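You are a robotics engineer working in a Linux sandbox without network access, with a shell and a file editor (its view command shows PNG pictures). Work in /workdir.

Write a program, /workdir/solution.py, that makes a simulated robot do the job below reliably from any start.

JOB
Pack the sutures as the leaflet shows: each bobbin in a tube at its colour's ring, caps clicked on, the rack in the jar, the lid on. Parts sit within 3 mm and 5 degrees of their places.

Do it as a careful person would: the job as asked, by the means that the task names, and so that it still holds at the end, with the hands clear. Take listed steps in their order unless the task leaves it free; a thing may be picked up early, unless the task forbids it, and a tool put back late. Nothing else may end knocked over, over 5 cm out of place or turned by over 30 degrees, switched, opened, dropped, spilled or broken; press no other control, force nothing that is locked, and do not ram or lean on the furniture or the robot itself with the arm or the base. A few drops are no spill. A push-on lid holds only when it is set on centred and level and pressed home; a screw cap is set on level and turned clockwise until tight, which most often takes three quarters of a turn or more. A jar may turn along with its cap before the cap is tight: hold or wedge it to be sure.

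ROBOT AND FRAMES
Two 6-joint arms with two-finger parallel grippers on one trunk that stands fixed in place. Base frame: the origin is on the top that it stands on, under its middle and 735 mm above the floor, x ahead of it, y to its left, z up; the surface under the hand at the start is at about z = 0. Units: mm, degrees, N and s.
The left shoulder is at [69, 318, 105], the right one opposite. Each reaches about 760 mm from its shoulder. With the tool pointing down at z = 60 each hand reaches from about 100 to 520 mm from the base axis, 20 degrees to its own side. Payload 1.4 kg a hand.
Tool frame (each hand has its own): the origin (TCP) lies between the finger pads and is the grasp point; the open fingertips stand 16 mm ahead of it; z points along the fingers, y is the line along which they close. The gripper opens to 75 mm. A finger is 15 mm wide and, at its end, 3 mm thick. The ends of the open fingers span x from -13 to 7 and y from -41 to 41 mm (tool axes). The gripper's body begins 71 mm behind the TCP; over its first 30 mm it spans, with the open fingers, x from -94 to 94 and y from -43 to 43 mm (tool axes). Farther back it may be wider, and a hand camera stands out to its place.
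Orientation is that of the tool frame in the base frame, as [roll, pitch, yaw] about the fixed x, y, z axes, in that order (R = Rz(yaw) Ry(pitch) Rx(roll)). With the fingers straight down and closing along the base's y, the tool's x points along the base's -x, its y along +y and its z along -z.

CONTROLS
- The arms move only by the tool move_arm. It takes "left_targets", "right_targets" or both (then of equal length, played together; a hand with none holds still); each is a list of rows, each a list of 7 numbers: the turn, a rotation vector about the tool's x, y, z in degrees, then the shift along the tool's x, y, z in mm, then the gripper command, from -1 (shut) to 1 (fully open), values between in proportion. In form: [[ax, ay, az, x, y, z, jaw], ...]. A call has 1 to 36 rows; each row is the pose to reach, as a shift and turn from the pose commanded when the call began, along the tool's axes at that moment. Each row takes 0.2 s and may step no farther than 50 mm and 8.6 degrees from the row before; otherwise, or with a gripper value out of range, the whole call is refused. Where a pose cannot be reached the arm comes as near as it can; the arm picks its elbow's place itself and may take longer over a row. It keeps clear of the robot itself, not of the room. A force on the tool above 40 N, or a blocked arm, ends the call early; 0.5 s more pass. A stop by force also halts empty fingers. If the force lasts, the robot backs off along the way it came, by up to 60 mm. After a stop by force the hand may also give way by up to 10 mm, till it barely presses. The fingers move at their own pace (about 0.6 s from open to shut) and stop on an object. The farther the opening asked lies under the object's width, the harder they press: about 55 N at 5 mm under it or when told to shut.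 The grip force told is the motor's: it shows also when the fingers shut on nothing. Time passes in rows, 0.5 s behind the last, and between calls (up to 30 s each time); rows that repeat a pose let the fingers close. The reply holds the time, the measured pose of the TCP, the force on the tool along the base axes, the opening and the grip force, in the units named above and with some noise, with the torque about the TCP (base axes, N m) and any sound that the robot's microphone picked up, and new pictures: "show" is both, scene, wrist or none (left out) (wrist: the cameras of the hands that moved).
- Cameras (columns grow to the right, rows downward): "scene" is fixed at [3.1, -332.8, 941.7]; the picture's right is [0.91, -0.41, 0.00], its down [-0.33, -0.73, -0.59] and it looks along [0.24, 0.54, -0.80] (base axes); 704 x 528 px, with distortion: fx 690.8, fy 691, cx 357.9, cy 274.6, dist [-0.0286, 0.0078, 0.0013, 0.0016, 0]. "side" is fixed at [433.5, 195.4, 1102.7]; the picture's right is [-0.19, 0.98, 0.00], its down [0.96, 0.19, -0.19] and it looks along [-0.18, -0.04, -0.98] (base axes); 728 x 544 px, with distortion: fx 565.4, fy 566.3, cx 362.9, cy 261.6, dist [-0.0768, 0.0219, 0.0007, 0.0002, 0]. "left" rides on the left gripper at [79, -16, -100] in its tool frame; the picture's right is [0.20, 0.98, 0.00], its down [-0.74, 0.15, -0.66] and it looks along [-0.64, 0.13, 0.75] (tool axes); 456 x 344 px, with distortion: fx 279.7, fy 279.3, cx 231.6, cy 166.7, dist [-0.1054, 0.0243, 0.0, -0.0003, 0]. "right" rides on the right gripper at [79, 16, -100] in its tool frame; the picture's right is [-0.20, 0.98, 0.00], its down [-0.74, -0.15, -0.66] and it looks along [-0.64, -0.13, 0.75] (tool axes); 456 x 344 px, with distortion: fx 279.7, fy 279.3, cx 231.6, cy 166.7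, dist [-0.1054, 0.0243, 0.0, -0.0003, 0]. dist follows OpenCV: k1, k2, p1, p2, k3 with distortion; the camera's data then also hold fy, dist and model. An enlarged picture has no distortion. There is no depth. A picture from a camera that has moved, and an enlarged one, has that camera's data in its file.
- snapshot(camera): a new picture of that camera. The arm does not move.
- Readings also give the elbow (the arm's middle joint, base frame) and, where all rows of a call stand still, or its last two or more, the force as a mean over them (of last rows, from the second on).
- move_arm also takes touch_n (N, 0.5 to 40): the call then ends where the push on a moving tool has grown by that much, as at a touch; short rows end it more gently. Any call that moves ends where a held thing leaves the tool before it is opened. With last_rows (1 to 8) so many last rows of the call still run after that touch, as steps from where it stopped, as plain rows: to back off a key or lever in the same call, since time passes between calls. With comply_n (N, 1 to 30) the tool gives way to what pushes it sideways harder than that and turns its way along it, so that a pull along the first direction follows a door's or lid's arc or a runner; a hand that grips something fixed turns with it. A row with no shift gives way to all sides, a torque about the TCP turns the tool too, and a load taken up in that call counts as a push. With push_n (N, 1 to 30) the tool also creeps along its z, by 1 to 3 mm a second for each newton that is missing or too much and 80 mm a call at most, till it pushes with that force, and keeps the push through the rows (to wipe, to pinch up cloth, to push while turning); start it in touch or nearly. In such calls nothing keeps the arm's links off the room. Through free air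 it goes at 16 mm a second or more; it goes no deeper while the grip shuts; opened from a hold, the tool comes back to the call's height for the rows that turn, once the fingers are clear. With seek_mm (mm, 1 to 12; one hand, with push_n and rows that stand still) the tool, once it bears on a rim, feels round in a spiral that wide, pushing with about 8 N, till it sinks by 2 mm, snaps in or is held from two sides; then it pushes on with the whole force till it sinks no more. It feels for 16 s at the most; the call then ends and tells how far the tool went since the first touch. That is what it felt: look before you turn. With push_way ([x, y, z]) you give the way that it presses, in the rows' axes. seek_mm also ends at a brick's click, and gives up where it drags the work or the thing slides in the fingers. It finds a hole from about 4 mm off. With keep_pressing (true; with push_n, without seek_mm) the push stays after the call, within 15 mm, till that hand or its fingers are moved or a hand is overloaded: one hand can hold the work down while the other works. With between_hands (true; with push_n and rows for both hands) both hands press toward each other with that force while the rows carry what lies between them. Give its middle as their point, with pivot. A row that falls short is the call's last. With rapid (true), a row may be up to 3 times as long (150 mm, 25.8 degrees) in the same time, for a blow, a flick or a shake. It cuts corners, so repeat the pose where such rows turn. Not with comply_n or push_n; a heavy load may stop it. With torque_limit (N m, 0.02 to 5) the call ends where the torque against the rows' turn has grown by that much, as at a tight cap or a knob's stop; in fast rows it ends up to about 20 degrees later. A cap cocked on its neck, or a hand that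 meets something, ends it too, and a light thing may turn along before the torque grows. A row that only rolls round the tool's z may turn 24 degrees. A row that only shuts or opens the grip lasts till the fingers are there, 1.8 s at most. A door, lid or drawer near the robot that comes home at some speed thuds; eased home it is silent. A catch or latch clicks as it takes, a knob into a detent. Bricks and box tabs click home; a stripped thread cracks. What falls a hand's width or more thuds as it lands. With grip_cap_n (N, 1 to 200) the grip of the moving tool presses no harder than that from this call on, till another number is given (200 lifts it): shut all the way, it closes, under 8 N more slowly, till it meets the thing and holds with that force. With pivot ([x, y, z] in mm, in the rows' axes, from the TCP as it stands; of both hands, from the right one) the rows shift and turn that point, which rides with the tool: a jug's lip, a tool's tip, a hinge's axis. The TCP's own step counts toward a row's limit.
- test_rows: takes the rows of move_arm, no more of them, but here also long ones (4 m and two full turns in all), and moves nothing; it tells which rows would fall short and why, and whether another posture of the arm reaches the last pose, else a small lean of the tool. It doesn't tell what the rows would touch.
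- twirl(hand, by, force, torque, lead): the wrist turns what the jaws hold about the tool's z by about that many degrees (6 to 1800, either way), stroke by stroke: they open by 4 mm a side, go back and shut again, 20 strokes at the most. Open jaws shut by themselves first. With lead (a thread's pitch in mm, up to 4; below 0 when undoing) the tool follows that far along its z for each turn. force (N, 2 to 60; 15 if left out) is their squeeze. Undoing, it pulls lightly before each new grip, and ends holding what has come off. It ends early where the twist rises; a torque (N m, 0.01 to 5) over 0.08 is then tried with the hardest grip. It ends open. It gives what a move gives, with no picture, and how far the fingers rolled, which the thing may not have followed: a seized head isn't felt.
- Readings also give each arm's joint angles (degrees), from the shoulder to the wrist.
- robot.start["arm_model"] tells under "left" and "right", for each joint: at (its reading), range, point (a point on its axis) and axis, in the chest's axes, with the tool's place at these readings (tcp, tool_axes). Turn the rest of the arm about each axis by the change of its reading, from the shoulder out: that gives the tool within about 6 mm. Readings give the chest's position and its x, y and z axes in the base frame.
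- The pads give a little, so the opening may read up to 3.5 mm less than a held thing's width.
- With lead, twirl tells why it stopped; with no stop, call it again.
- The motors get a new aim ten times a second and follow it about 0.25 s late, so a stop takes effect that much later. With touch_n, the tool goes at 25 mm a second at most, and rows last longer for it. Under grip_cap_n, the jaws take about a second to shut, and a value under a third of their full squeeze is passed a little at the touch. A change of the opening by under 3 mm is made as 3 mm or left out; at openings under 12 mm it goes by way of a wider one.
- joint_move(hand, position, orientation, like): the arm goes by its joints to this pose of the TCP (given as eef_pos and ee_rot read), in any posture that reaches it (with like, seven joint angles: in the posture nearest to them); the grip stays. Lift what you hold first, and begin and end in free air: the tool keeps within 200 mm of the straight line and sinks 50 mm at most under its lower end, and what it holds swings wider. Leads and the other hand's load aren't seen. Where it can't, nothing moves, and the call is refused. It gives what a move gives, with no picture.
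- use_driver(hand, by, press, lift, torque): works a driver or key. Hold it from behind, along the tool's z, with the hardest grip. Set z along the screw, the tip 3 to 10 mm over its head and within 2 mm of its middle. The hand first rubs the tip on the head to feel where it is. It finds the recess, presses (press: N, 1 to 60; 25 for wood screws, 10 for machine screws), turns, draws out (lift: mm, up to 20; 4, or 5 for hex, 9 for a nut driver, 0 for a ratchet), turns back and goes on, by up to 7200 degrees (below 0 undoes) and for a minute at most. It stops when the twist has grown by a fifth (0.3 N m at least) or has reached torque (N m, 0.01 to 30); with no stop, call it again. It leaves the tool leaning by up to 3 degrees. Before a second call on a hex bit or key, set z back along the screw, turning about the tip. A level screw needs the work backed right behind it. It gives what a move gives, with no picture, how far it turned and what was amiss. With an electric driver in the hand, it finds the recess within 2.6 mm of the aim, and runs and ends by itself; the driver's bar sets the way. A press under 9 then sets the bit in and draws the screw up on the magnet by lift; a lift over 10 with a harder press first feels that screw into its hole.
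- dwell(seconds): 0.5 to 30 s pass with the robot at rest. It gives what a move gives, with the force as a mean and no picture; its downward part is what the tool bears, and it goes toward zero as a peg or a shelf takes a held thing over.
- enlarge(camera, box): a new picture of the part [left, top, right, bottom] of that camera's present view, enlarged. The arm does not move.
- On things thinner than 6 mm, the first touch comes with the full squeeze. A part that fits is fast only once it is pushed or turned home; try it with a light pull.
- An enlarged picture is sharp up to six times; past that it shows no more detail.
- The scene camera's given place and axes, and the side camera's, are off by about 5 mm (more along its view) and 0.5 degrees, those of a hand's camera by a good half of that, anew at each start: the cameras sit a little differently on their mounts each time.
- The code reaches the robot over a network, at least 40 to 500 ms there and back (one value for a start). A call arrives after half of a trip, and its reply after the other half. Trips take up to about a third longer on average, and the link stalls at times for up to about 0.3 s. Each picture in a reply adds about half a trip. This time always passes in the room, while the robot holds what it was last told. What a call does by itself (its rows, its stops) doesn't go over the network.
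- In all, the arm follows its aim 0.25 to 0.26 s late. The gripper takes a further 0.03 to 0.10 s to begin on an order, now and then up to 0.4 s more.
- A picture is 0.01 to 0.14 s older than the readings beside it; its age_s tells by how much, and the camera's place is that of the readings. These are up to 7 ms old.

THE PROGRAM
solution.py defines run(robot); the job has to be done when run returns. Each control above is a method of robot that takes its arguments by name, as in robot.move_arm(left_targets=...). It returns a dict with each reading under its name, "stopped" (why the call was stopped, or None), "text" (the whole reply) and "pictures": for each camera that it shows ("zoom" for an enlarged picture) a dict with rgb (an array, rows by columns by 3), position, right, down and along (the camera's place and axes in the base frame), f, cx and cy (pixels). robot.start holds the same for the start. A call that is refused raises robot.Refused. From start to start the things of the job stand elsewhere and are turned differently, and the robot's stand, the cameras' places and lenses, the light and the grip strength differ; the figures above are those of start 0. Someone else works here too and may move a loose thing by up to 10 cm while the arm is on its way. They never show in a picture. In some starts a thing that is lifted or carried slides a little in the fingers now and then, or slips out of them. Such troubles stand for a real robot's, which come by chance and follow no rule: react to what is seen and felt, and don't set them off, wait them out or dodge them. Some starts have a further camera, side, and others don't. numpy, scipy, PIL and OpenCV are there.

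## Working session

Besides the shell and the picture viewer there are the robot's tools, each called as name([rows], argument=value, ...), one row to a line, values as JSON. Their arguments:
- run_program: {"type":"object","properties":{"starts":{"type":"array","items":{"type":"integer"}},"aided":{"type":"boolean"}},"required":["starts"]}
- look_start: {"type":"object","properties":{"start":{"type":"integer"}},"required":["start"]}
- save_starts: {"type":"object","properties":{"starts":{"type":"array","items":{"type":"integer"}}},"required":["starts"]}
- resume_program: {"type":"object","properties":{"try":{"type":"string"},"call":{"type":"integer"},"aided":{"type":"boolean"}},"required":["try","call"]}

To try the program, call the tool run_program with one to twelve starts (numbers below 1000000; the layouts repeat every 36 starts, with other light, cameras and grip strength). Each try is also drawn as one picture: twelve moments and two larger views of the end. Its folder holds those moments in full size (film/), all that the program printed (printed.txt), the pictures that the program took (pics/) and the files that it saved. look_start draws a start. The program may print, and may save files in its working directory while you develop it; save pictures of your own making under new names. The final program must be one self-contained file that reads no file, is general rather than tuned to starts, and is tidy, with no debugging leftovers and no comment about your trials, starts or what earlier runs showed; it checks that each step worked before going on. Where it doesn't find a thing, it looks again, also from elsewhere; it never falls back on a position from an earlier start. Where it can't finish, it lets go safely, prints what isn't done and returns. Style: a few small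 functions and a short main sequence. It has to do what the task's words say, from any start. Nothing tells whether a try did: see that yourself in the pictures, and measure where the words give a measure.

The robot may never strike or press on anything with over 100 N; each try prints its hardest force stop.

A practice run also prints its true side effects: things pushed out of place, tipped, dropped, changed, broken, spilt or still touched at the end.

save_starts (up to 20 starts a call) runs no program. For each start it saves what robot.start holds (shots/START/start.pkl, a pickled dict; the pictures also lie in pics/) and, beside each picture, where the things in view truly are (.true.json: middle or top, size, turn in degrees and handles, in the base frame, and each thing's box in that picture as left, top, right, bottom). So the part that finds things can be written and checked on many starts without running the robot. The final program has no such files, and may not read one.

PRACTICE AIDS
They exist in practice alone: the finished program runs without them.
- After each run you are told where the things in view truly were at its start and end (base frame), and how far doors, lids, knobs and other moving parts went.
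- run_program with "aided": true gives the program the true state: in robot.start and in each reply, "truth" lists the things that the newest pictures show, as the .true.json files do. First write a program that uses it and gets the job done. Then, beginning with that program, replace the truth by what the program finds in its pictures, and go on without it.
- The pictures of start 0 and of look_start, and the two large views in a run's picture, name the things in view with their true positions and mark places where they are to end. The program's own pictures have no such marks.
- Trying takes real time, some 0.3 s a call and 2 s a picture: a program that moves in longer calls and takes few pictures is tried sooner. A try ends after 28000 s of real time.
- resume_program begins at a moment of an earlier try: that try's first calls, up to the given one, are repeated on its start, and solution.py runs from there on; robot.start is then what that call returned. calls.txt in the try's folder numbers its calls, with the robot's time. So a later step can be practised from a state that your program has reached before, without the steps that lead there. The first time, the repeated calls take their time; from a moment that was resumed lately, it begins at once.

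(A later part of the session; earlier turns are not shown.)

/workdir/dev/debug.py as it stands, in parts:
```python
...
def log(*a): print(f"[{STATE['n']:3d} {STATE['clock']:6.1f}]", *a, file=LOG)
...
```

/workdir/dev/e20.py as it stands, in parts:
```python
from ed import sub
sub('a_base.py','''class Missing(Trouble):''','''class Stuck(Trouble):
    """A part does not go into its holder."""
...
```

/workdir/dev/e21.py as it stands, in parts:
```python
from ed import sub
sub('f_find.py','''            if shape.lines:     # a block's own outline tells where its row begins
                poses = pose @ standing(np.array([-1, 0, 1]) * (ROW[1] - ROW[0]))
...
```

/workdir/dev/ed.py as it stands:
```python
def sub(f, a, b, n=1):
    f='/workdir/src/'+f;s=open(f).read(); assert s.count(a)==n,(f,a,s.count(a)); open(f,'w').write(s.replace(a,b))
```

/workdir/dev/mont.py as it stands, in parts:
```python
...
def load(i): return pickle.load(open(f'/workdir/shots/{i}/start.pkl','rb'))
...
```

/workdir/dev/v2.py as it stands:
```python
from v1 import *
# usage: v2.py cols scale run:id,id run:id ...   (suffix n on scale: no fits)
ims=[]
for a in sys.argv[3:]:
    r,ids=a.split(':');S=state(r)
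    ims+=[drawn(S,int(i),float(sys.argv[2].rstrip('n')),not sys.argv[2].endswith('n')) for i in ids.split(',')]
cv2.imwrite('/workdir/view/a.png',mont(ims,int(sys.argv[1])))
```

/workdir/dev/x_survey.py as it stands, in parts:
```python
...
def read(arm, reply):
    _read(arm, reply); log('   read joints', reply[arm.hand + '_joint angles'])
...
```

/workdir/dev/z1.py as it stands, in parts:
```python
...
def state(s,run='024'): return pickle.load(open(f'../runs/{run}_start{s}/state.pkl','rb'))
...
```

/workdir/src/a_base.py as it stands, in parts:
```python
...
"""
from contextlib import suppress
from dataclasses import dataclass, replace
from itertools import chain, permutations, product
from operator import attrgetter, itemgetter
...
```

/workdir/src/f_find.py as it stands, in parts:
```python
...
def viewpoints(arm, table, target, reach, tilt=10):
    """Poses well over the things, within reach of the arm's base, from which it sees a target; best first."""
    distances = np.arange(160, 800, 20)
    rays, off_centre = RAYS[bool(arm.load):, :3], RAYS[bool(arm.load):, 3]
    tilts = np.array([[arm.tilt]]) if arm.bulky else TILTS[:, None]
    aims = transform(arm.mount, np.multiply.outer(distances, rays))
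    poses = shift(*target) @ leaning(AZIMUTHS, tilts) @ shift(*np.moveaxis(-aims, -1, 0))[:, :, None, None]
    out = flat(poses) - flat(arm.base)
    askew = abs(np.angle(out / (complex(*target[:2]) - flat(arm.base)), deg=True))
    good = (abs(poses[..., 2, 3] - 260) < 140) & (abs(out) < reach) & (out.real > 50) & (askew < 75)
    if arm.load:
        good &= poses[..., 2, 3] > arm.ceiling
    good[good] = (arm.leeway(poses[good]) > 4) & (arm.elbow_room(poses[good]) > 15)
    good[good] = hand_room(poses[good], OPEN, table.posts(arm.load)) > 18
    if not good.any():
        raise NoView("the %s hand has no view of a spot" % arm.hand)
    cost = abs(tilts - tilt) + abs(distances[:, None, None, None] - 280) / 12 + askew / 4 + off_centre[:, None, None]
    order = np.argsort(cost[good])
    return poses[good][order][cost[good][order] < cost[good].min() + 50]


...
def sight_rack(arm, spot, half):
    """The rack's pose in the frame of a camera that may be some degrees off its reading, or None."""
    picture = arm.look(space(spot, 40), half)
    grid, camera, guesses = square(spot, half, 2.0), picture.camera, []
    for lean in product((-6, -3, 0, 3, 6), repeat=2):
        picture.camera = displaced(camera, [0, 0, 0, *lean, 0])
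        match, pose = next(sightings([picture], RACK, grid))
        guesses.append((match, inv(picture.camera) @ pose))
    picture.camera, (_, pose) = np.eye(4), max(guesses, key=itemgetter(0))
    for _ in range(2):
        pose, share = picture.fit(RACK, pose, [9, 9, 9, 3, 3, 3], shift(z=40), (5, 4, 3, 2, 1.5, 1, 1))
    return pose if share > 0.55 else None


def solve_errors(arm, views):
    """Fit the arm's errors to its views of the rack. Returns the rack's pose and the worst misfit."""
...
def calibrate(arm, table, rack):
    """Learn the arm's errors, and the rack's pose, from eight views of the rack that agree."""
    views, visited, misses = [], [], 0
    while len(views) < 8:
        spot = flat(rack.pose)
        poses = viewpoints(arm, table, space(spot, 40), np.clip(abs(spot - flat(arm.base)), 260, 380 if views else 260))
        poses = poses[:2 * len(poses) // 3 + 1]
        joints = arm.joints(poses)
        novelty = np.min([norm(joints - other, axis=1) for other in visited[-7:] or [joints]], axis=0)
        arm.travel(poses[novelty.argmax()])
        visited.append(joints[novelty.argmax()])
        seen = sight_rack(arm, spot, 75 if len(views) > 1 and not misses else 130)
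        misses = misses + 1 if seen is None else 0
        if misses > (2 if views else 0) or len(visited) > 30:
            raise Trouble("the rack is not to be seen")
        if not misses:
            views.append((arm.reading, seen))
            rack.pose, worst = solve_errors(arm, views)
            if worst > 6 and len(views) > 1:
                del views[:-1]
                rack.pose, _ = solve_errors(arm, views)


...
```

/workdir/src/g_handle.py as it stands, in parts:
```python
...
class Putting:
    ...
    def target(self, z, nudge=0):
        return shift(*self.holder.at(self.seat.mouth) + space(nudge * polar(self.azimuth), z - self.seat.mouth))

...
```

run_program(starts=[220], aided=true)

```text
start 220: the program ran to its end; ended at 406 s after 114 calls; force stops 2, the hardest at 48 N; side effects: none; picture: runs/032_start220/film.png
truly, at the start (base frame, mm): tube rack middle [281.0, 276.0, 59.0], turned -22.0 degrees; suture tube middle [416.0, 499.0, 41.0], turned 11.0 degrees; suture bobbin middle [163.0, 375.0, 35.0], turned 8.0 degrees; suture tube middle [424.0, 460.0, 41.0], turned 11.0 degrees; suture bobbin middle [146.0, 494.0, 35.0], turned 8.0 degrees; suture tube middle [431.0, 421.0, 41.0], turned 11.0 degrees; suture bobbin middle [175.0, 296.0, 35.0], turned 8.0 degrees; suture tube middle [438.0, 381.0, 41.0], turned 11.0 degrees; suture bobbin middle [152.0, 454.0, 35.0], turned 8.0 degrees; suture tube middle [446.0, 342.0, 41.0], turned 11.0 degrees; suture bobbin middle [169.0, 336.0, 35.0], turned 8.0 degrees; suture tube middle [453.0, 303.0, 41.0], turned 11.0 degrees; suture bobbin middle [158.0, 415.0, 35.0], turned 8.0 degrees; soaking jar middle [435.0, -167.0, 67.0], turned 13.0 degrees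; steel lid middle [400.0, 97.0, 19.0], turned 2.0 degrees; tube cap middle [213.0, 49.0, 12.0], turned -5.0 degrees
truly, at the end (base frame, mm): tube rack middle [281.0, 276.0, 59.0], turned -22.0 degrees; suture tube middle [416.0, 499.0, 41.0], turned 11.0 degrees; suture bobbin middle [163.0, 375.0, 35.0], turned 8.0 degrees; suture tube middle [424.0, 460.0, 41.0], turned 11.0 degrees; suture bobbin middle [146.0, 494.0, 35.0], turned 8.0 degrees; suture tube middle [431.0, 421.0, 41.0], turned 11.0 degrees; suture bobbin middle [175.0, 296.0, 35.0], turned 8.0 degrees; suture tube middle [438.0, 381.0, 41.0], turned 11.0 degrees; suture bobbin middle [152.0, 454.0, 35.0], turned 8.0 degrees; suture tube middle [446.0, 342.0, 41.0], turned 11.0 degrees; suture bobbin middle [169.0, 336.0, 35.0], turned 8.0 degrees; suture tube middle [453.0, 303.0, 41.0], turned 11.0 degrees; suture bobbin middle [158.0, 415.0, 35.0], turned 8.0 degrees; soaking jar middle [435.0, -167.0, 67.0], turned 13.0 degrees; steel lid middle [400.0, 97.0, 19.0], turned 2.0 degrees; tube cap middle [213.0, 49.0, 12.0], turned -5.0 degrees
Stopped: stopped in row 10 (right hand): the force on the tool passed its limit at 40 N (the readings are from after the stop); the commanded pose is now the measured one. Not done: finding the things.
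```

```bash
cd /workdir; grep -nE "errors|TROUBLE" runs/032_start220/log.txt | cut -c1-220 | tail -30; tail -42 runs/032_start220/log.txt | cut -c1-260
```

```text
29:[ 11   25.0]  errors 1 rack [282.45 277.54] worst 1.1 offsets [-0.    0.3  -0.07 -3.16 -0.95  0.33]
35:[ 13   35.2]  errors 2 rack [282.4  276.05] worst 1.1 offsets [-0.    0.33 -0.09 -3.24 -0.41  1.6 ]
44:[ 16   51.9]  errors 3 rack [282.21 275.32] worst 1.0 offsets [-0.01  0.3  -0.16 -3.13 -0.25  2.28]
50:[ 18   59.3]  errors 4 rack [282.02 275.48] worst 1.3 offsets [-0.   -0.09 -0.23 -2.96 -0.3   2.36]
56:[ 20   65.8]  errors 5 rack [281.94 275.33] worst 1.6 offsets [-0.01 -0.24 -0.23 -2.9  -0.17  2.4 ]
62:[ 22   71.4]  errors 6 rack [281.82 275.46] worst 1.9 offsets [-0.01 -0.24 -0.35 -2.81 -0.19  2.37]
68:[ 24   80.3]  errors 7 rack [281.79 275.55] worst 1.8 offsets [-0.01 -0.25 -0.4  -2.76 -0.2   2.38]
77:[ 27   91.0]  errors 8 rack [281.81 275.63] worst 1.7 offsets [-0.   -0.25 -0.39 -2.81 -0.2   2.43]
211:[101  353.2]  errors 1 rack [289.61 275.83] worst 0.7 offsets [ 0.    0.04  0.01  0.09  1.41 -1.42]
217:[103  359.2]  errors 2 rack [388.37 246.27] worst 31.1 offsets [-1.    4.39 -3.86  6.35 13.03  7.32]
218:[103  359.2]  errors 1 rack [489.47 166.94] worst 15.6 offsets [ 0.74 -4.18  0.15  5.53 31.27 15.06]
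229:[107  372.1]  errors 2 rack [373.08 252.4 ] worst 46.9 offsets [ 4.2  11.45 -8.18 -6.66 29.45 13.77]
230:[107  372.1]  errors 1 rack [180.17 199.48] worst 16.1 offsets [  0.05  -2.56   1.1   40.1    3.77 -40.27]
239:[110  387.8] FOLLOW TROUBLE stopped in row 10 (right hand): the force on the tool passed its limit at 48 N (the readings are from after the stop) (hand on the robot's body); the commanded pose is now the measured one
243:[111  390.4] FOLLOW TROUBLE stopped in row 10 (right hand): the force on the tool passed its limit at 40 N (the readings are from after the stop); the commanded pose is now the measured one
[101  353.2] JOINTS aim [ 49.6 -21.7  94.1  72.1 -19.4 -23.9] first [ 49.6 -21.7  94.1  72.1 -19.4 -23.9] last [ 68.9 -18.  133.8   9.3  -2.7   1.3] step [-0.  0. -0. -0.  0.  0.]
[102  359.2]    r 13rows last[ -6.73  27.84 183.49   1.  ] pos[178.   34.4 129.8] F[0.7 0.4 0.5] open 75.0 gf 0.1  
[102  359.2]    read joints [69.3, -18.4, 0.0, 133.8, 9.8, 87.7, 1.3]
[103  359.2]  fit rack pic103 share 0.55 at[ -30.9 -143.1  358.2] lean[ 6.4 54.9] moved[-3.3  2.6  3.8 -7.1  7.5  2.6] 
[103  359.2]  fit rack pic103 share 0.63 at[ -29.  -143.4  358.7] lean[ 4.7 54.8] moved[-0.1  1.3  0.   0.2  1.9  0. ] 
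[103  359.2]  errors 2 rack [388.37 246.27] worst 31.1 offsets [-1.    4.39 -3.86  6.35 13.03  7.32]
[103  359.2]  errors 1 rack [489.47 166.94] worst 15.6 offsets [ 0.74 -4.18  0.15  5.53 31.27 15.06]
[103  359.2] JOINTS aim [ 69.  -18.1 133.8   9.5  -2.6   1.3] first [ 68.7 -18.4 131.   12.5  -2.8   1.1] last [ -1.    2.3  80.9  81.5 -73.4 -78. ] step [-11.7  -0.7  -6.5   0.   -0.1  -0. ]
[104  366.7]    r 20rows last[ -76.89 -230.38 -201.49    1.  ] pos[ 363.5 -158.2  297.3] F[-2.   1.8 -1.5] open 75.0 gf 0.1  
[104  366.7]    read joints [-1.0, 2.1, 0.0, 81.2, 81.1, 16.6, -77.9]
[105  366.7]  fit rack pic105 share 0.03 at[  17.  -228.7  533.3] lean[13.2 55.8] moved[-2.3  1.7 -2.   1.3 -0.5  1. ] 
[105  366.7]  fit rack pic105 share 0.03 at[  17.7 -228.3  531.6] lean[12.9 55.8] moved[-1.9 -0.1  0.5  0.4 -0.2 -0.4] 
[105  366.7] JOINTS aim [ -1.    2.2  81.   81.4 -73.4 -78. ] first [ -1.    2.2  81.   81.4 -73.4 -78. ] last [ 16.  -18.8 121.8  33.1 -66.8 -41.9] step [-0.  0.  0. -0. -0.  0.]
[106  372.1]    r 11rows last[55.86 84.64 83.48  1.  ] pos[287.5 -87.4 215.5] F[ 1.  -0.6  1.7] open 75.0 gf 0.0  
[106  372.1]    read joints [16.0, -19.2, 0.0, 122.1, 33.1, 23.3, -41.7]
[107  372.1]  fit rack pic107 share 0.48 at[ 117.2 -171.9  402.6] lean[ 7.1 55.9] moved[11.5  5.1 -3.9 -1.8  2.8 -3.1] 
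[107  372.1]  fit rack pic107 share 0.62 at[ 114.5 -171.8  400.8] lean[ 9.  54.6] moved[ 1.9 -0.8 -0.7 -3.2  4.1 -0. ] 
[107  372.1]  errors 2 rack [373.08 252.4 ] worst 46.9 offsets [ 4.2  11.45 -8.18 -6.66 29.45 13.77]
[107  372.1]  errors 1 rack [180.17 199.48] worst 16.1 offsets [  0.05  -2.56   1.1   40.1    3.77 -40.27]
[107  372.1] JOINTS aim [ 16.  -18.9 121.9  33.1 -66.8 -41.8] first [ 15.9 -18.6 118.6  36.1 -66.8 -41.9] last [123.4 -11.2  43.2  78.   13.   69.7] step [-12.7  -0.6  -3.7   0.    0.   -0. ]
[108  381.5]    r 28rows last[-268.06  390.07  -72.83    1.  ] pos[-92.3 -74.5 506. ] F[ 1.1  0.9 -0.8] open 75.0 gf 0.1  
[108  381.5]    read joints [123.7, -11.3, 0.0, 43.1, 78.0, 103.4, 69.6]
[109  381.5]  fit rack pic109 share 0.13 at[ -74.5 -184.4  604. ] lean[ 2.5 54.9] moved[ 4.4 -4.  -2.   3.6 -2.8 -0.5] 
[109  381.5]  fit rack pic109 share 0.13 at[ -76.4 -185.6  608.1] lean[ 2.9 54.4] moved[ 2.7  0.8 -2.4  1.  -1.4  1.2] 
[109  381.5] JOINTS aim [123.5 -11.3  43.2  78.   13.1  69.7] first [123.5 -11.3  43.2  78.   13.1  69.7] last [ 80.7  19.4  31.3  68.6 -17.8  14.2] step [ 0.  0.  0. -0.  0. -0.]
[110  387.8]    r 18rows last[-186.07 -135.52  173.79    1.  ] pos[-90.1 -29.1 490.9] F[ 3.8 -6.3  0.9] open 75.0 gf 0.1  {'stopped': "stopped in row 10 (right hand): the force on the tool passed its limit at 48 N (the readings are from after the stop) (hand o
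[110  387.8]    read joints [103.9, -0.8, 0.0, 35.2, 77.8, 71.8, 43.6]
[110  387.8] FOLLOW TROUBLE stopped in row 10 (right hand): the force on the tool passed its limit at 48 N (the readings are from after the stop) (hand on the robot's body); the commanded pose is now the measured one
[110  387.8] JOINTS aim [103.8  -1.1  35.7  77.6 -18.3  43.5] first [103.8  -1.1  35.7  77.6 -18.3  43.5] last [103.8 -25.  110.   80.    0.   -0. ] step [ 0.  0.  0. -0. -0. -0.]
[111  390.4]    r 22rows last[ 191.73 -285.97  -30.4     1.  ] pos[-61.2 -34.6 411.2] F[ 1.1 -2.4 -4.3] open 75.0 gf 0.0  {'stopped': 'stopped in row 10 (right hand): the force on the tool passed its limit at 40 N (the readings are from after the stop); the co
[111  390.4]    read joints [102.7, -7.7, 0.0, 54.5, 79.5, 76.6, 29.8]
[111  390.4] FOLLOW TROUBLE stopped in row 10 (right hand): the force on the tool passed its limit at 40 N (the readings are from after the stop); the commanded pose is now the measured one
[111  390.4] JOINTS aim [102.7  -7.6  54.2  79.6 -13.4  29.9] first [102.7  -7.6  54.2  79.6 -13.4  29.9] last [102.7 -25.  110.   80.    0.   -0. ] step [ 0.  0. -0. -0. -0. -0.]
[112  394.8]    r 18rows last[ 187.55 -185.54   25.17    1.  ] pos[  22.5 -127.9  181.6] F[ 0.3 -0.9  1.7] open 75.0 gf 0.1  
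[112  394.8]    read joints [102.6, -24.5, 0.0, 110.0, 78.0, 90.5, 0.8]
[112  394.8] JOINTS aim [102.6 -24.5 109.9  78.1   0.5   0.8] first [102.3 -23.5 106.2  80.8   0.6   0.5] last [ 21.2 -20.1  95.1  87.    0.3   0.3] step [ -4.1  -1.4 -12.6   0.2  -0.    0. ]
[113  400.3]    r 24rows last[ 126.28 -182.33  -89.24    1.  ] pos[ 230.7 -232.9  232.9] F[0.9 1.1 0.3] open 75.0 gf 0.0  
[113  400.3]    read joints [21.7, -19.9, 0.0, 94.8, 87.1, 90.3, 0.5]
[113  400.3] JOINTS aim [ 21.4 -20.1  95.   87.    0.3   0.4] first [ 20.7 -20.1  95.1  87.    0.3   0.3] last [-60. -25. 110.  80.  -0.   0.] step [ 0.3 -2.1  0.1  0.2 -0.   0.6]
[114  405.9]    r 24rows last[ 164.65 -165.61    0.12    1.  ] pos[ 145.6 -443.9  183. ] F[ 0.2 -0.9  1.2] open 75.0 gf 0.1  
[114  405.9]    read joints [-59.4, -24.6, 0.0, 109.6, 80.3, 89.9, 0.4]
[114  405.9] done; real 261 cpu 173
```

```bash
cd /workdir/dev; sed -n 196,217p ../runs/032_start220/log.txt | cut -c1-200; python v2.py 3 0.95 032_start220:101,103,107
```

```text
[ 96  333.5]  sightings jar pics [96] 1 0.74@437-172j 0.24@521-111j 0.24@486-260j 0.15@370-97j
[ 96  333.5] JOINTS aim [-37.2 -20.   90.9  74.9  14.7  15.3] first [-37.2 -20.   90.9  74.9  14.7  15.3] last [-36.9 -25.  110.   80.    0.   -0. ] step [-0.  0. -0.  0. -0.  0.]
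[ 97  337.8]    l 12rows last[116.19   8.17  22.25   1.  ] pos[194.2 198.6 182. ] F[0.7 0.3 0.6] open 75.0 gf 0.0  
[ 97  337.8]    read joints [36.9, -24.8, 0.0, 109.9, 79.9, 89.8, -0.3]
[ 97  337.8] JOINTS aim [-36.9 -24.9 109.9  80.    0.1   0.1] first [-36.9 -24.9 109.9  80.    0.1   0.1] last [ 60. -25. 110.  80.   0.   0.] step [ 0.  0.  0.  0. -0. -0.]
[ 98  344.1]    l 28rows last[181.29 165.49 -48.63   1.  ] pos[143.4 444.3 181.9] F[0.6 1.  0.5] open 75.0 gf 0.1  
[ 98  344.1]    read joints [-59.8, -25.0, 0.0, 110.0, 80.0, 90.2, 0.2]
[ 98  344.1] JOINTS aim [-60. -25. 110.  80.  -0.  -0.] first [-60. -25. 110.  80.  -0.  -0.] last [ 49.6 -21.7  94.   72.1 -19.4 -23.9] step [-0.  0. -0.  0. -0.  0.]
[ 99  352.1]    r 36rows last[ 253.33  215.46 -154.85    1.  ] pos[187.7 -90.7 265.2] F[-0.4 -0.7 -1.7] open 75.0 gf 0.1  
[ 99  352.1]    read joints [49.6, -21.8, 0.0, 94.2, 72.1, 70.6, -23.9]
[ 99  352.1] JOINTS aim [ 49.6 -21.7  94.1  72.1 -19.4 -23.9] first [ 49.6 -21.7  94.   72.1 -19.4 -23.9] last [ 49.6 -21.7  94.   72.1 -19.4 -23.9] step [-0.2 -0.  -0.1 -0.  -0.  -0. ]
[100  353.2]    r  2rows last[-0.18 -0.03 -0.1   1.  ] pos[187.7 -90.7 265.3] F[-0.9 -1.8 -1.1] open 75.0 gf 0.1  
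[100  353.2]    read joints [49.6, -21.8, 0.0, 94.2, 72.1, 70.6, -23.9]
[101  353.2]  fit rack pic101 share 0.90 at[  -0.6 -196.2  548.4] lean[ 5.5 56.2] moved[-2.7 -8.1  4.6  1.3  1.6 -0.1] 
[101  353.2]  fit rack pic101 share 0.90 at[  -0.6 -196.1  547.9] lean[ 5.5 56.2] moved[-0.2 -0.4  0.2  0.   0.   0. ] 
[101  353.2]  errors 1 rack [289.61 275.83] worst 0.7 offsets [ 0.    0.04  0.01  0.09  1.41 -1.42]
[101  353.2] JOINTS aim [ 49.6 -21.7  94.1  72.1 -19.4 -23.9] first [ 49.6 -21.7  94.1  72.1 -19.4 -23.9] last [ 68.9 -18.  133.8   9.3  -2.7   1.3] step [-0.  0. -0. -0.  0.  0.]
[102  359.2]    r 13rows last[ -6.73  27.84 183.49   1.  ] pos[178.   34.4 129.8] F[0.7 0.4 0.5] open 75.0 gf 0.1  
[102  359.2]    read joints [69.3, -18.4, 0.0, 133.8, 9.8, 87.7, 1.3]
[103  359.2]  fit rack pic103 share 0.55 at[ -30.9 -143.1  358.2] lean[ 6.4 54.9] moved[-3.3  2.6  3.8 -7.1  7.5  2.6] 
[103  359.2]  fit rack pic103 share 0.63 at[ -29.  -143.4  358.7] lean[ 4.7 54.8] moved[-0.1  1.3  0.   0.2  1.9  0. ] 
[103  359.2]  errors 2 rack [388.37 246.27] worst 31.1 offsets [-1.    4.39 -3.86  6.35 13.03  7.32]
```

View /workdir/view/a.png

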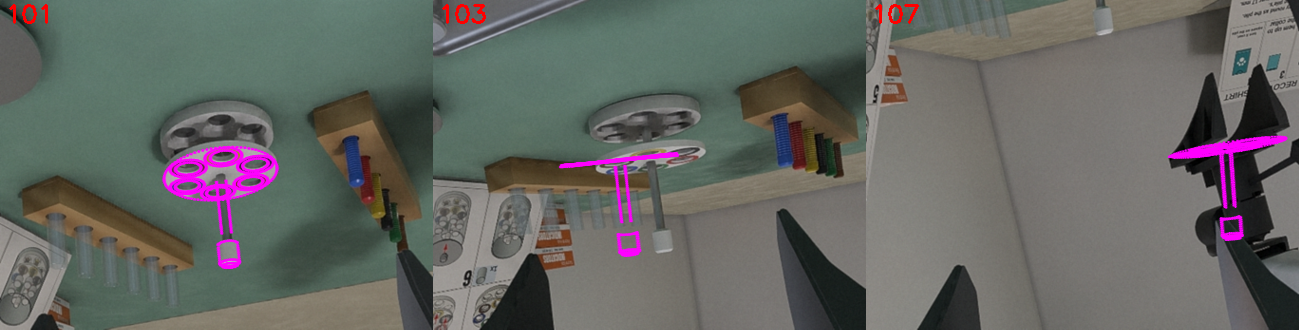

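```bash
cd /workdir; cat > dev/k9.py <<'E'
import glob,pickle,re,numpy as np
from numpy.linalg import norm
W1=[];WN=[];EL=[]
for d in sorted(glob.glob('/workdir/runs/0[12][0-9]_start*')+glob.glob('/workdir/runs/03*_start*')):
    if int(d.split('/')[-1][:3])<15: continue
    try: L=open(d+'/log.txt').read()
    except: continue
    for n,w in re.findall(r'errors (\d) rack \[[^]]*\] worst ([\d.]+)',L):
        (W1 if n=='1' else WN).append((float(w),d[-14:]))
    try: S=pickle.load(open(d+'/state.pkl','rb'))
    except: continue
    F=[f for f in S['fits'] if f['name']=='rack' and f['camera'][2,3]==0][1::2]
    for f in F:
        p=f['pose'];c=p[:3,3]+40*p[:3,2];EL.append((round(float(np.degrees(np.arcsin(-p[:3,2]@c/norm(c))))),round(float(f['share']),2),round(norm(c)),d[-12:]))
print(len(W1),sorted(W1)[-12:]);print(len(WN),sorted(WN)[-25:])
print(len(EL),sorted(EL)[:40]);print(np.percentile([e[0] for e in EL],[1,5,10,25,50,75]))
print(sorted(EL,key=lambda e:e[1])[:30])
E
python dev/k9.py
```

```text
222 [(4.1, 'ns/027_start14'), (4.2, 'ns/015_start14'), (4.3, 'ns/019_start34'), (4.9, 'ns/016_start29'), (5.1, 'ns/020_start50'), (5.5, 'ns/018_start21'), (5.8, 'ns/020_start65'), (6.1, 'ns/015_start14'), (6.2, 'ns/015_start14'), (9.7, 'ns/016_start14'), (15.6, 's/032_start220'), (16.1, 's/032_start220')]
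1313 [(12.8, 'ns/027_start14'), (12.9, 'ns/016_start14'), (12.9, 'ns/020_start50'), (13.2, 'ns/018_start21'), (13.3, 'ns/020_start50'), (13.7, 'ns/020_start52'), (14.3, 'ns/020_start50'), (14.4, 'ns/016_start29'), (15.1, 'ns/015_start14'), (16.2, 'ns/015_start14'), (16.4, 'ns/018_start21'), (17.6, 'ns/020_start65'), (17.9, 'ns/020_start65'), (19.1, 'uns/015_start0'), (21.9, 'ns/016_start14'), (22.0, 'ns/017_start19'), (22.1, 'ns/016_start14'), (23.8, 'ns/019_start66'), (23.8, 'ns/020_start50'), (25.3, 'ns/019_start35'), (31.1, 's/032_start220'), (34.7, 'ns/015_start14'), (36.0, 'uns/015_start0'), (41.0, 'uns/017_start1'), (46.9, 's/032_start220')]
1494 [(0, 0.62, 449, '032_start220'), (0, 0.63, 385, '032_start220'), (6, 0.71, 379, '/020_start65'), (7, 0.71, 373, '/019_start34'), (7, 0.74, 399, '/016_start29'), (10, 0.69, 372, 's/016_start9'), (10, 0.74, 375, '/017_start19'), (11, 0.76, 398, '/020_start65'), (11, 0.78, 524, 's/017_start1'), (11, 0.81, 396, '/020_start37'), (11, 0.81, 399, '/019_start54'), (11, 0.82, 378, '/019_start48'), (11, 0.82, 399, '/020_start54'), (11, 0.82, 419, '/019_start28'), (11, 0.82, 420, '/018_start28'), (11, 0.82, 420, 's/017_start4'), (11, 0.83, 358, 's/015_start0'), (11, 0.83, 460, 's/017_start4'), (11, 0.84, 376, '/020_start65'), (11, 0.84, 398, '/020_start71'), (11, 0.85, 376, '/020_start65'), (11, 0.85, 378, '/017_start19'), (11, 0.85, 379, '/017_start19'), (11, 0.86, 397, '/018_start28'), (11, 0.86, 401, '/017_start18'), (11, 0.86, 401, '/028_start18'), (11, 0.86, 402, '/018_start18'), (11, 0.86, 420, '/020_start40'), (11, 0.86, 461, 's/017_start1'), (11, 0.87, 396, '/019_start28'), (11, 0.87, 398, '/016_start29'), (11, 0.87, 439, '/020_start40'), (11, 0.88, 420, '/020_start37'), (12, 0.86, 376, '/017_start19'), (15, 0.88, 313, 's/026_start3'),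 (15, 0.88, 313, 's/030_start3'), (15, 0.88, 314, '/018_start25'), (15, 0.89, 314, 's/015_start3'), (16, 0.74, 356, '/018_start22'), (16, 0.75, 356, '/029_start22')]
[11. 16. 21. 31. 41. 61.]
[(18, 0.03, 565, '032_start220'), (32, 0.13, 618, '032_start220'), (75, 0.47, 205, '/021_start63'), (74, 0.49, 209, '/017_start19'), (76, 0.52, 208, '/015_start26'), (78, 0.55, 208, '/020_start50'), (74, 0.56, 230, 's/015_start0'), (81, 0.59, 228, '/015_start14'), (76, 0.6, 230, '/018_start21'), (73, 0.62, 230, '/019_start35'), (77, 0.62, 230, '/020_start50'), (0, 0.62, 449, '032_start220'), (0, 0.63, 385, '032_start220'), (74, 0.64, 228, '/020_start52'), (76, 0.65, 210, '/020_start50'), (77, 0.66, 210, '021_start122'), (76, 0.67, 226, '/015_start14'), (76, 0.67, 229, '/016_start14'), (75, 0.67, 209, '/018_start23'), (76, 0.68, 229, '/027_start14'), (10, 0.69, 372, 's/016_start9'), (71, 0.7, 226, '/015_start14'), (75, 0.7, 271, '/020_start50'), (75, 0.71, 256, '/015_start14'), (7, 0.71, 373, '/019_start34'), (6, 0.71, 379, '/020_start65'), (75, 0.71, 228, '/027_start14'), (75, 0.72, 281, '/016_start14'), (70, 0.72, 231, '020_start102'), (78, 0.72, 205, '/027_start14')]
```

```bash
cd /workdir; cat > dev/k10.py <<'E'
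import glob,pickle,re,numpy as np
from numpy.linalg import norm
for d in sorted(glob.glob('/workdir/runs/0[12][0-9]_start*')+glob.glob('/workdir/runs/03*_start*')):
    if int(d.split('/')[-1][:3])<15: continue
    try: L=open(d+'/log.txt').read(); S=pickle.load(open(d+'/state.pkl','rb'))
    except: continue
    F={f['id']:f for f in S['fits'] if f['name']=='rack' and f['camera'][2,3]==0}
    E=re.findall(r'\[ *(\d+) +[\d.]+\]  errors (\d) rack (\[[^]]*\]) worst ([\d.]+)',L)
    for k,(i,n,r,w) in enumerate(E):
        if float(w)>6 and n!='1':
            f=F[int(i)];p=f['pose'];c=p[:3,3]+40*p[:3,2]
            print(d[-13:],i,'n',n,'worst',w,'-> alone',E[k+1][3],E[k+1][2],'before',E[k-1][2],'el',round(float(np.degrees(np.arcsin(-p[:3,2]@c/norm(c))))),'share',round(float(f['share']),2),'dist',round(norm(c)),'ray',(c[:2]/c[2]).round(2))
E
python dev/k10.py
```

```text
ns/015_start0 24 n 7 worst 36.0 -> alone 1.6 [226.02 199.72] before [223.14 215.73] el 74 share 0.56 dist 230 ray [ 0.01 -0.29]
ns/015_start0 26 n 2 worst 19.1 -> alone 1.3 [223.58 215.35] before [226.02 199.72] el 68 share 0.89 dist 212 ray [ 0.01 -0.36]
s/015_start14 13 n 2 worst 12.8 -> alone 3.9 [356.02 -89.26] before [379.26 -92.3 ] el 76 share 0.67 dist 226 ray [-0.02 -0.33]
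s/015_start14 16 n 2 worst 15.1 -> alone 6.2 [339.59 -80.18] before [356.02 -89.26] el 71 share 0.7 dist 226 ray [ 0.11 -0.39]
s/015_start14 18 n 2 worst 16.2 -> alone 0.6 [380.15 -93.57] before [339.59 -80.18] el 29 share 0.88 dist 297 ray [ 0.   -0.36]
s/015_start14 30 n 7 worst 34.7 -> alone 4.2 [358.91 -82.62] before [374.8  -87.35] el 81 share 0.59 dist 228 ray [ 0.   -0.32]
s/015_start14 33 n 2 worst 12.6 -> alone 6.1 [ 365.85 -106.13] before [358.91 -82.62] el 75 share 0.71 dist 256 ray [ 0.1  -0.34]
s/015_start14 35 n 2 worst 12.7 -> alone 0.6 [380.52 -94.15] before [ 365.85 -106.13] el 32 share 0.89 dist 303 ray [-0.02 -0.32]
s/016_start14 13 n 2 worst 12.9 -> alone 4.0 [354.53 -88.24] before [378.46 -91.21] el 76 share 0.67 dist 229 ray [-0.01 -0.31]
s/016_start14 16 n 2 worst 22.1 -> alone 9.7 [317.87 -69.71] before [354.53 -88.24] el 75 share 0.72 dist 281 ray [ 0.11 -0.34]
s/016_start14 19 n 2 worst 21.9 -> alone 0.6 [380.55 -94.64] before [317.87 -69.71] el 30 share 0.89 dist 358 ray [-0.01 -0.36]
s/016_start29 104 n 2 worst 14.4 -> alone 4.9 [297.85 239.16] before [295.15 240.4 ] el 7 share 0.74 dist 399 ray [-0.01 -0.3 ]
s/016_start29 106 n 2 worst 8.4 -> alone 1.2 [300.95 237.61] before [297.85 239.16] el 22 share 0.89 dist 480 ray [ 0.01 -0.29]
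ns/016_start9 111 n 5 worst 7.1 -> alone 1.2 [207.49 207.89] before [215.32 203.83] el 26 share 0.91 dist 314 ray [ 0.01 -0.28]
ns/017_start1 13 n 2 worst 41.0 -> alone 0.7 [378.2  294.31] before [375.27 206.42] el 57 share 0.73 dist 242 ray [-0.2   0.01]
s/017_start19 27 n 6 worst 22.0 -> alone 2.8 [304.46 224.9 ] before [301.12 214.76] el 75 share 0.79 dist 211 ray [-0.01 -0.3 ]
s/017_start19 31 n 3 worst 7.2 -> alone 1.4 [300.14 214.54] before [303.66 220.28] el 65 share 0.91 dist 208 ray [-0.01 -0.3 ]
s/017_start19 133 n 8 worst 7.3 -> alone 1.2 [303.14 210.76] before [294.77 214.64] el 26 share 0.91 dist 356 ray [ 0.   -0.29]
s/018_start21 13 n 2 worst 13.2 -> alone 5.5 [383.86  62.31] before [376.46  79.49] el 76 share 0.6 dist 230 ray [ 0.   -0.29]
s/018_start21 16 n 2 worst 16.4 -> alone 1.1 [373.48  77.12] before [383.86  62.31] el 32 share 0.83 dist 263 ray [-0.02 -0.33]
s/018_start23 14 n 2 worst 8.0 -> alone 2.5 [346.87 111.34] before [337.91 115.66] el 75 share 0.67 dist 209 ray [-0.   -0.29]
s/018_start23 20 n 3 worst 6.9 -> alone 1.3 [337.21 113.27] before [341.42 109.03] el 33 share 0.91 dist 289 ray [-0.03 -0.31]
s/019_start34 101 n 2 worst 8.9 -> alone 4.3 [330.74 207.11] before [308.56 215.32] el 7 share 0.71 dist 373 ray [-0.01 -0.29]
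s/019_start34 103 n 2 worst 9.9 -> alone 0.8 [315.66 210.17] before [330.74 207.11] el 21 share 0.83 dist 446 ray [ 0.02 -0.34]
s/019_start35 24 n 7 worst 25.3 -> alone 1.7 [288.76 236.37] before [295.27 227.03] el 73 share 0.62 dist 230 ray [-0.  -0.3]
s/019_start35 26 n 2 worst 10.5 -> alone 0.6 [295.83 225.74] before [288.76 236.37] el 39 share 0.88 dist 242 ray [-0.03 -0.34]
s/019_start66 13 n 2 worst 23.8 -> alone 1.8 [ 340.12 -164.45] before [ 306.53 -107.25] el 81 share 0.76 dist 220 ray [ 0.16 -0.6 ]
s/020_start50 14 n 2 worst 13.3 -> alone 4.1 [357.63 -88.72] before [379.51 -90.73] el 76 share 0.65 dist 210 ray [-0.01 -0.31]
s/020_start50 17 n 2 worst 12.9 -> alone 5.1 [339.23 -80.3 ] before [357.63 -88.72] el 75 share 0.7 dist 271 ray [ 0.11 -0.33]
s/020_start50 20 n 2 worst 14.3 -> alone 0.8 [379.18 -91.51] before [339.23 -80.3 ] el 29 share 0.81 dist 282 ray [-0.01 -0.33]
s/020_start50 34 n 7 worst 23.8 -> alone 2.5 [389.82 -91.6 ] before [375.11 -87.36] el 77 share 0.62 dist 230 ray [ 0.   -0.31]
s/020_start50 36 n 2 worst 7.2 -> alone 0.8 [379.96 -91.59] before [389.82 -91.6 ] el 46 share 0.88 dist 351 ray [-0.01 -0.25]
s/020_start52 13 n 2 worst 11.2 -> alone 2.6 [179.64  82.81] before [177.14 116.62] el 74 share 0.64 dist 228 ray [ 0.   -0.31]
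s/020_start52 16 n 2 worst 13.7 -> alone 0.5 [176.28 115.78] before [179.64  82.81] el 50 share 0.89 dist 216 ray [-0.   -0.33]
s/020_start65 105 n 2 worst 17.6 -> alone 5.8 [332.62 229.8 ] before [296.03 239.35] el 6 share 0.71 dist 379 ray [-0.   -0.29]
s/020_start65 107 n 2 worst 17.9 -> alone 1.4 [302.5  236.91] before [332.62 229.8 ] el 20 share 0.83 dist 490 ray [ 0.03 -0.36]
s/020_start65 121 n 8 worst 6.6 -> alone 1.3 [302.35 237.04] before [301.84 239.43] el 11 share 0.85 dist 376 ray [ 0.   -0.29]
/021_start122 14 n 2 worst 10.9 -> alone 3.2 [361.47 -89.94] before [379.66 -90.78] el 77 share 0.66 dist 210 ray [-0.01 -0.31]
/021_start122 17 n 2 worst 10.2 -> alone 0.5 [375.23 -93.05] before [361.47 -89.94] el 79 share 0.82 dist 245 ray [ 0.08 -0.34]
s/021_start41 16 n 3 worst 6.8 -> alone 1.4 [295.55 125.84] before [299.55 125.32] el 72 share 0.89 dist 212 ray [-0.01 -0.3 ]
s/027_start14 13 n 2 worst 12.8 -> alone 3.9 [354.97 -88.43] before [378.56 -91.32] el 76 share 0.68 dist 229 ray [-0.01 -0.31]
s/027_start14 16 n 2 worst 11.8 -> alone 4.1 [349.41 -82.43] before [354.97 -88.43] el 75 share 0.71 dist 228 ray [ 0.1  -0.39]
s/027_start14 19 n 2 worst 11.5 -> alone 0.7 [378.98 -92.66] before [349.41 -82.43] el 31 share 0.89 dist 314 ray [ 0.   -0.35]
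s/027_start14 31 n 7 worst 6.6 -> alone 1.1 [381.71 -91.55] before [375.25 -87.57] el 79 share 0.81 dist 228 ray [-0.  -0.3]
s/027_start14 37 n 3 worst 6.8 -> alone 0.4 [378.01 -95.43] before [382.11 -92.93] el 33 share 0.92 dist 287 ray [ 0.03 -0.28]
/032_start220 103 n 2 worst 31.1 -> alone 15.6 [489.47 166.94] before [289.61 275.83] el 0 share 0.63 dist 385 ray [-0.07 -0.28]
/032_start220 107 n 2 worst 46.9 -> alone 16.1 [180.17 199.48] before [489.47 166.94] el 0 share 0.62 dist 449 ray [ 0.29 -0.33]
```

```bash
cd /workdir/dev; python - <<'E'
from ed import sub
sub('a_base.py','from contextlib import suppress\n','from contextlib import suppress\nfrom copy import copy\n')
sub('f_find.py','''    if arm.load:
        good &= poses[..., 2, 3] > arm.ceiling
''','''    good &= (poses @ arm.mount)[..., 2, 3] - target[2] > 0.3 * distances[:, None, None, None]      # no grazing view
    if arm.load:
        good &= poses[..., 2, 3] > arm.ceiling
''')
sub('f_find.py','''    return pose if share > 0.55 else None
''','''    return pose if share > 0.55 and solve_errors(copy(arm), [(arm.reading, pose)])[1] < 3.5 else None
''')
sub('f_find.py','''    """The rack's pose in the frame of a camera that may be some degrees off its reading, or None."""''','''    """The rack's pose in the frame of a camera that may be some degrees off its reading; None if that is unlikely."""''')
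sub('f_find.py','''            if worst > 6 and len(views) > 1:
''','''            if worst > 6:       # the rack has been moved
''')
E
cd ..; ./build.sh dev/debug.py; python - <<'E'
import glob,re,numpy as np
W=[]
for d in sorted(glob.glob('/workdir/runs/0[123][0-9]_start*')):
    if int(d.split('/')[-1][:3])<15: continue
    try: L=open(d+'/log.txt').read()
    except: continue
    E=re.findall(r'\[ *(\d+) +[\d.]+\]  errors (\d) rack (\[[^]]*\]) worst ([\d.]+)',L)
    W+=[(float(w),d[-12:]) for k,(i,n,r,w) in enumerate(E) if n=='1' and (k==0 or E[k-1][0]!=i)]
print(len(W),sorted(W)[-10:])
E
```

```text
1770 solution.py
175 [(1.5, '/018_start12'), (1.5, 's/017_start5'), (1.5, 's/018_start5'), (1.5, 's/027_start5'), (1.6, '/019_start66'), (1.7, '021_start138'), (1.8, '/016_start30'), (1.8, '020_start102'), (1.9, '/018_start28'), (1.9, '/019_start28')]
```

```bash
cd /workdir/dev; python - <<'E'
from ed import sub
sub('f_find.py','[(arm.reading, pose)])[1] < 3.5 else','[(arm.reading, pose)])[1] < 3 else')
E
cd ..; cat > dev/x_survey.py <<'E'


# dev only: the survey alone
STEPS = STEPS[:1]
E
./build.sh dev/debug.py dev/x_survey.py
```

```text
1774 solution.py
```

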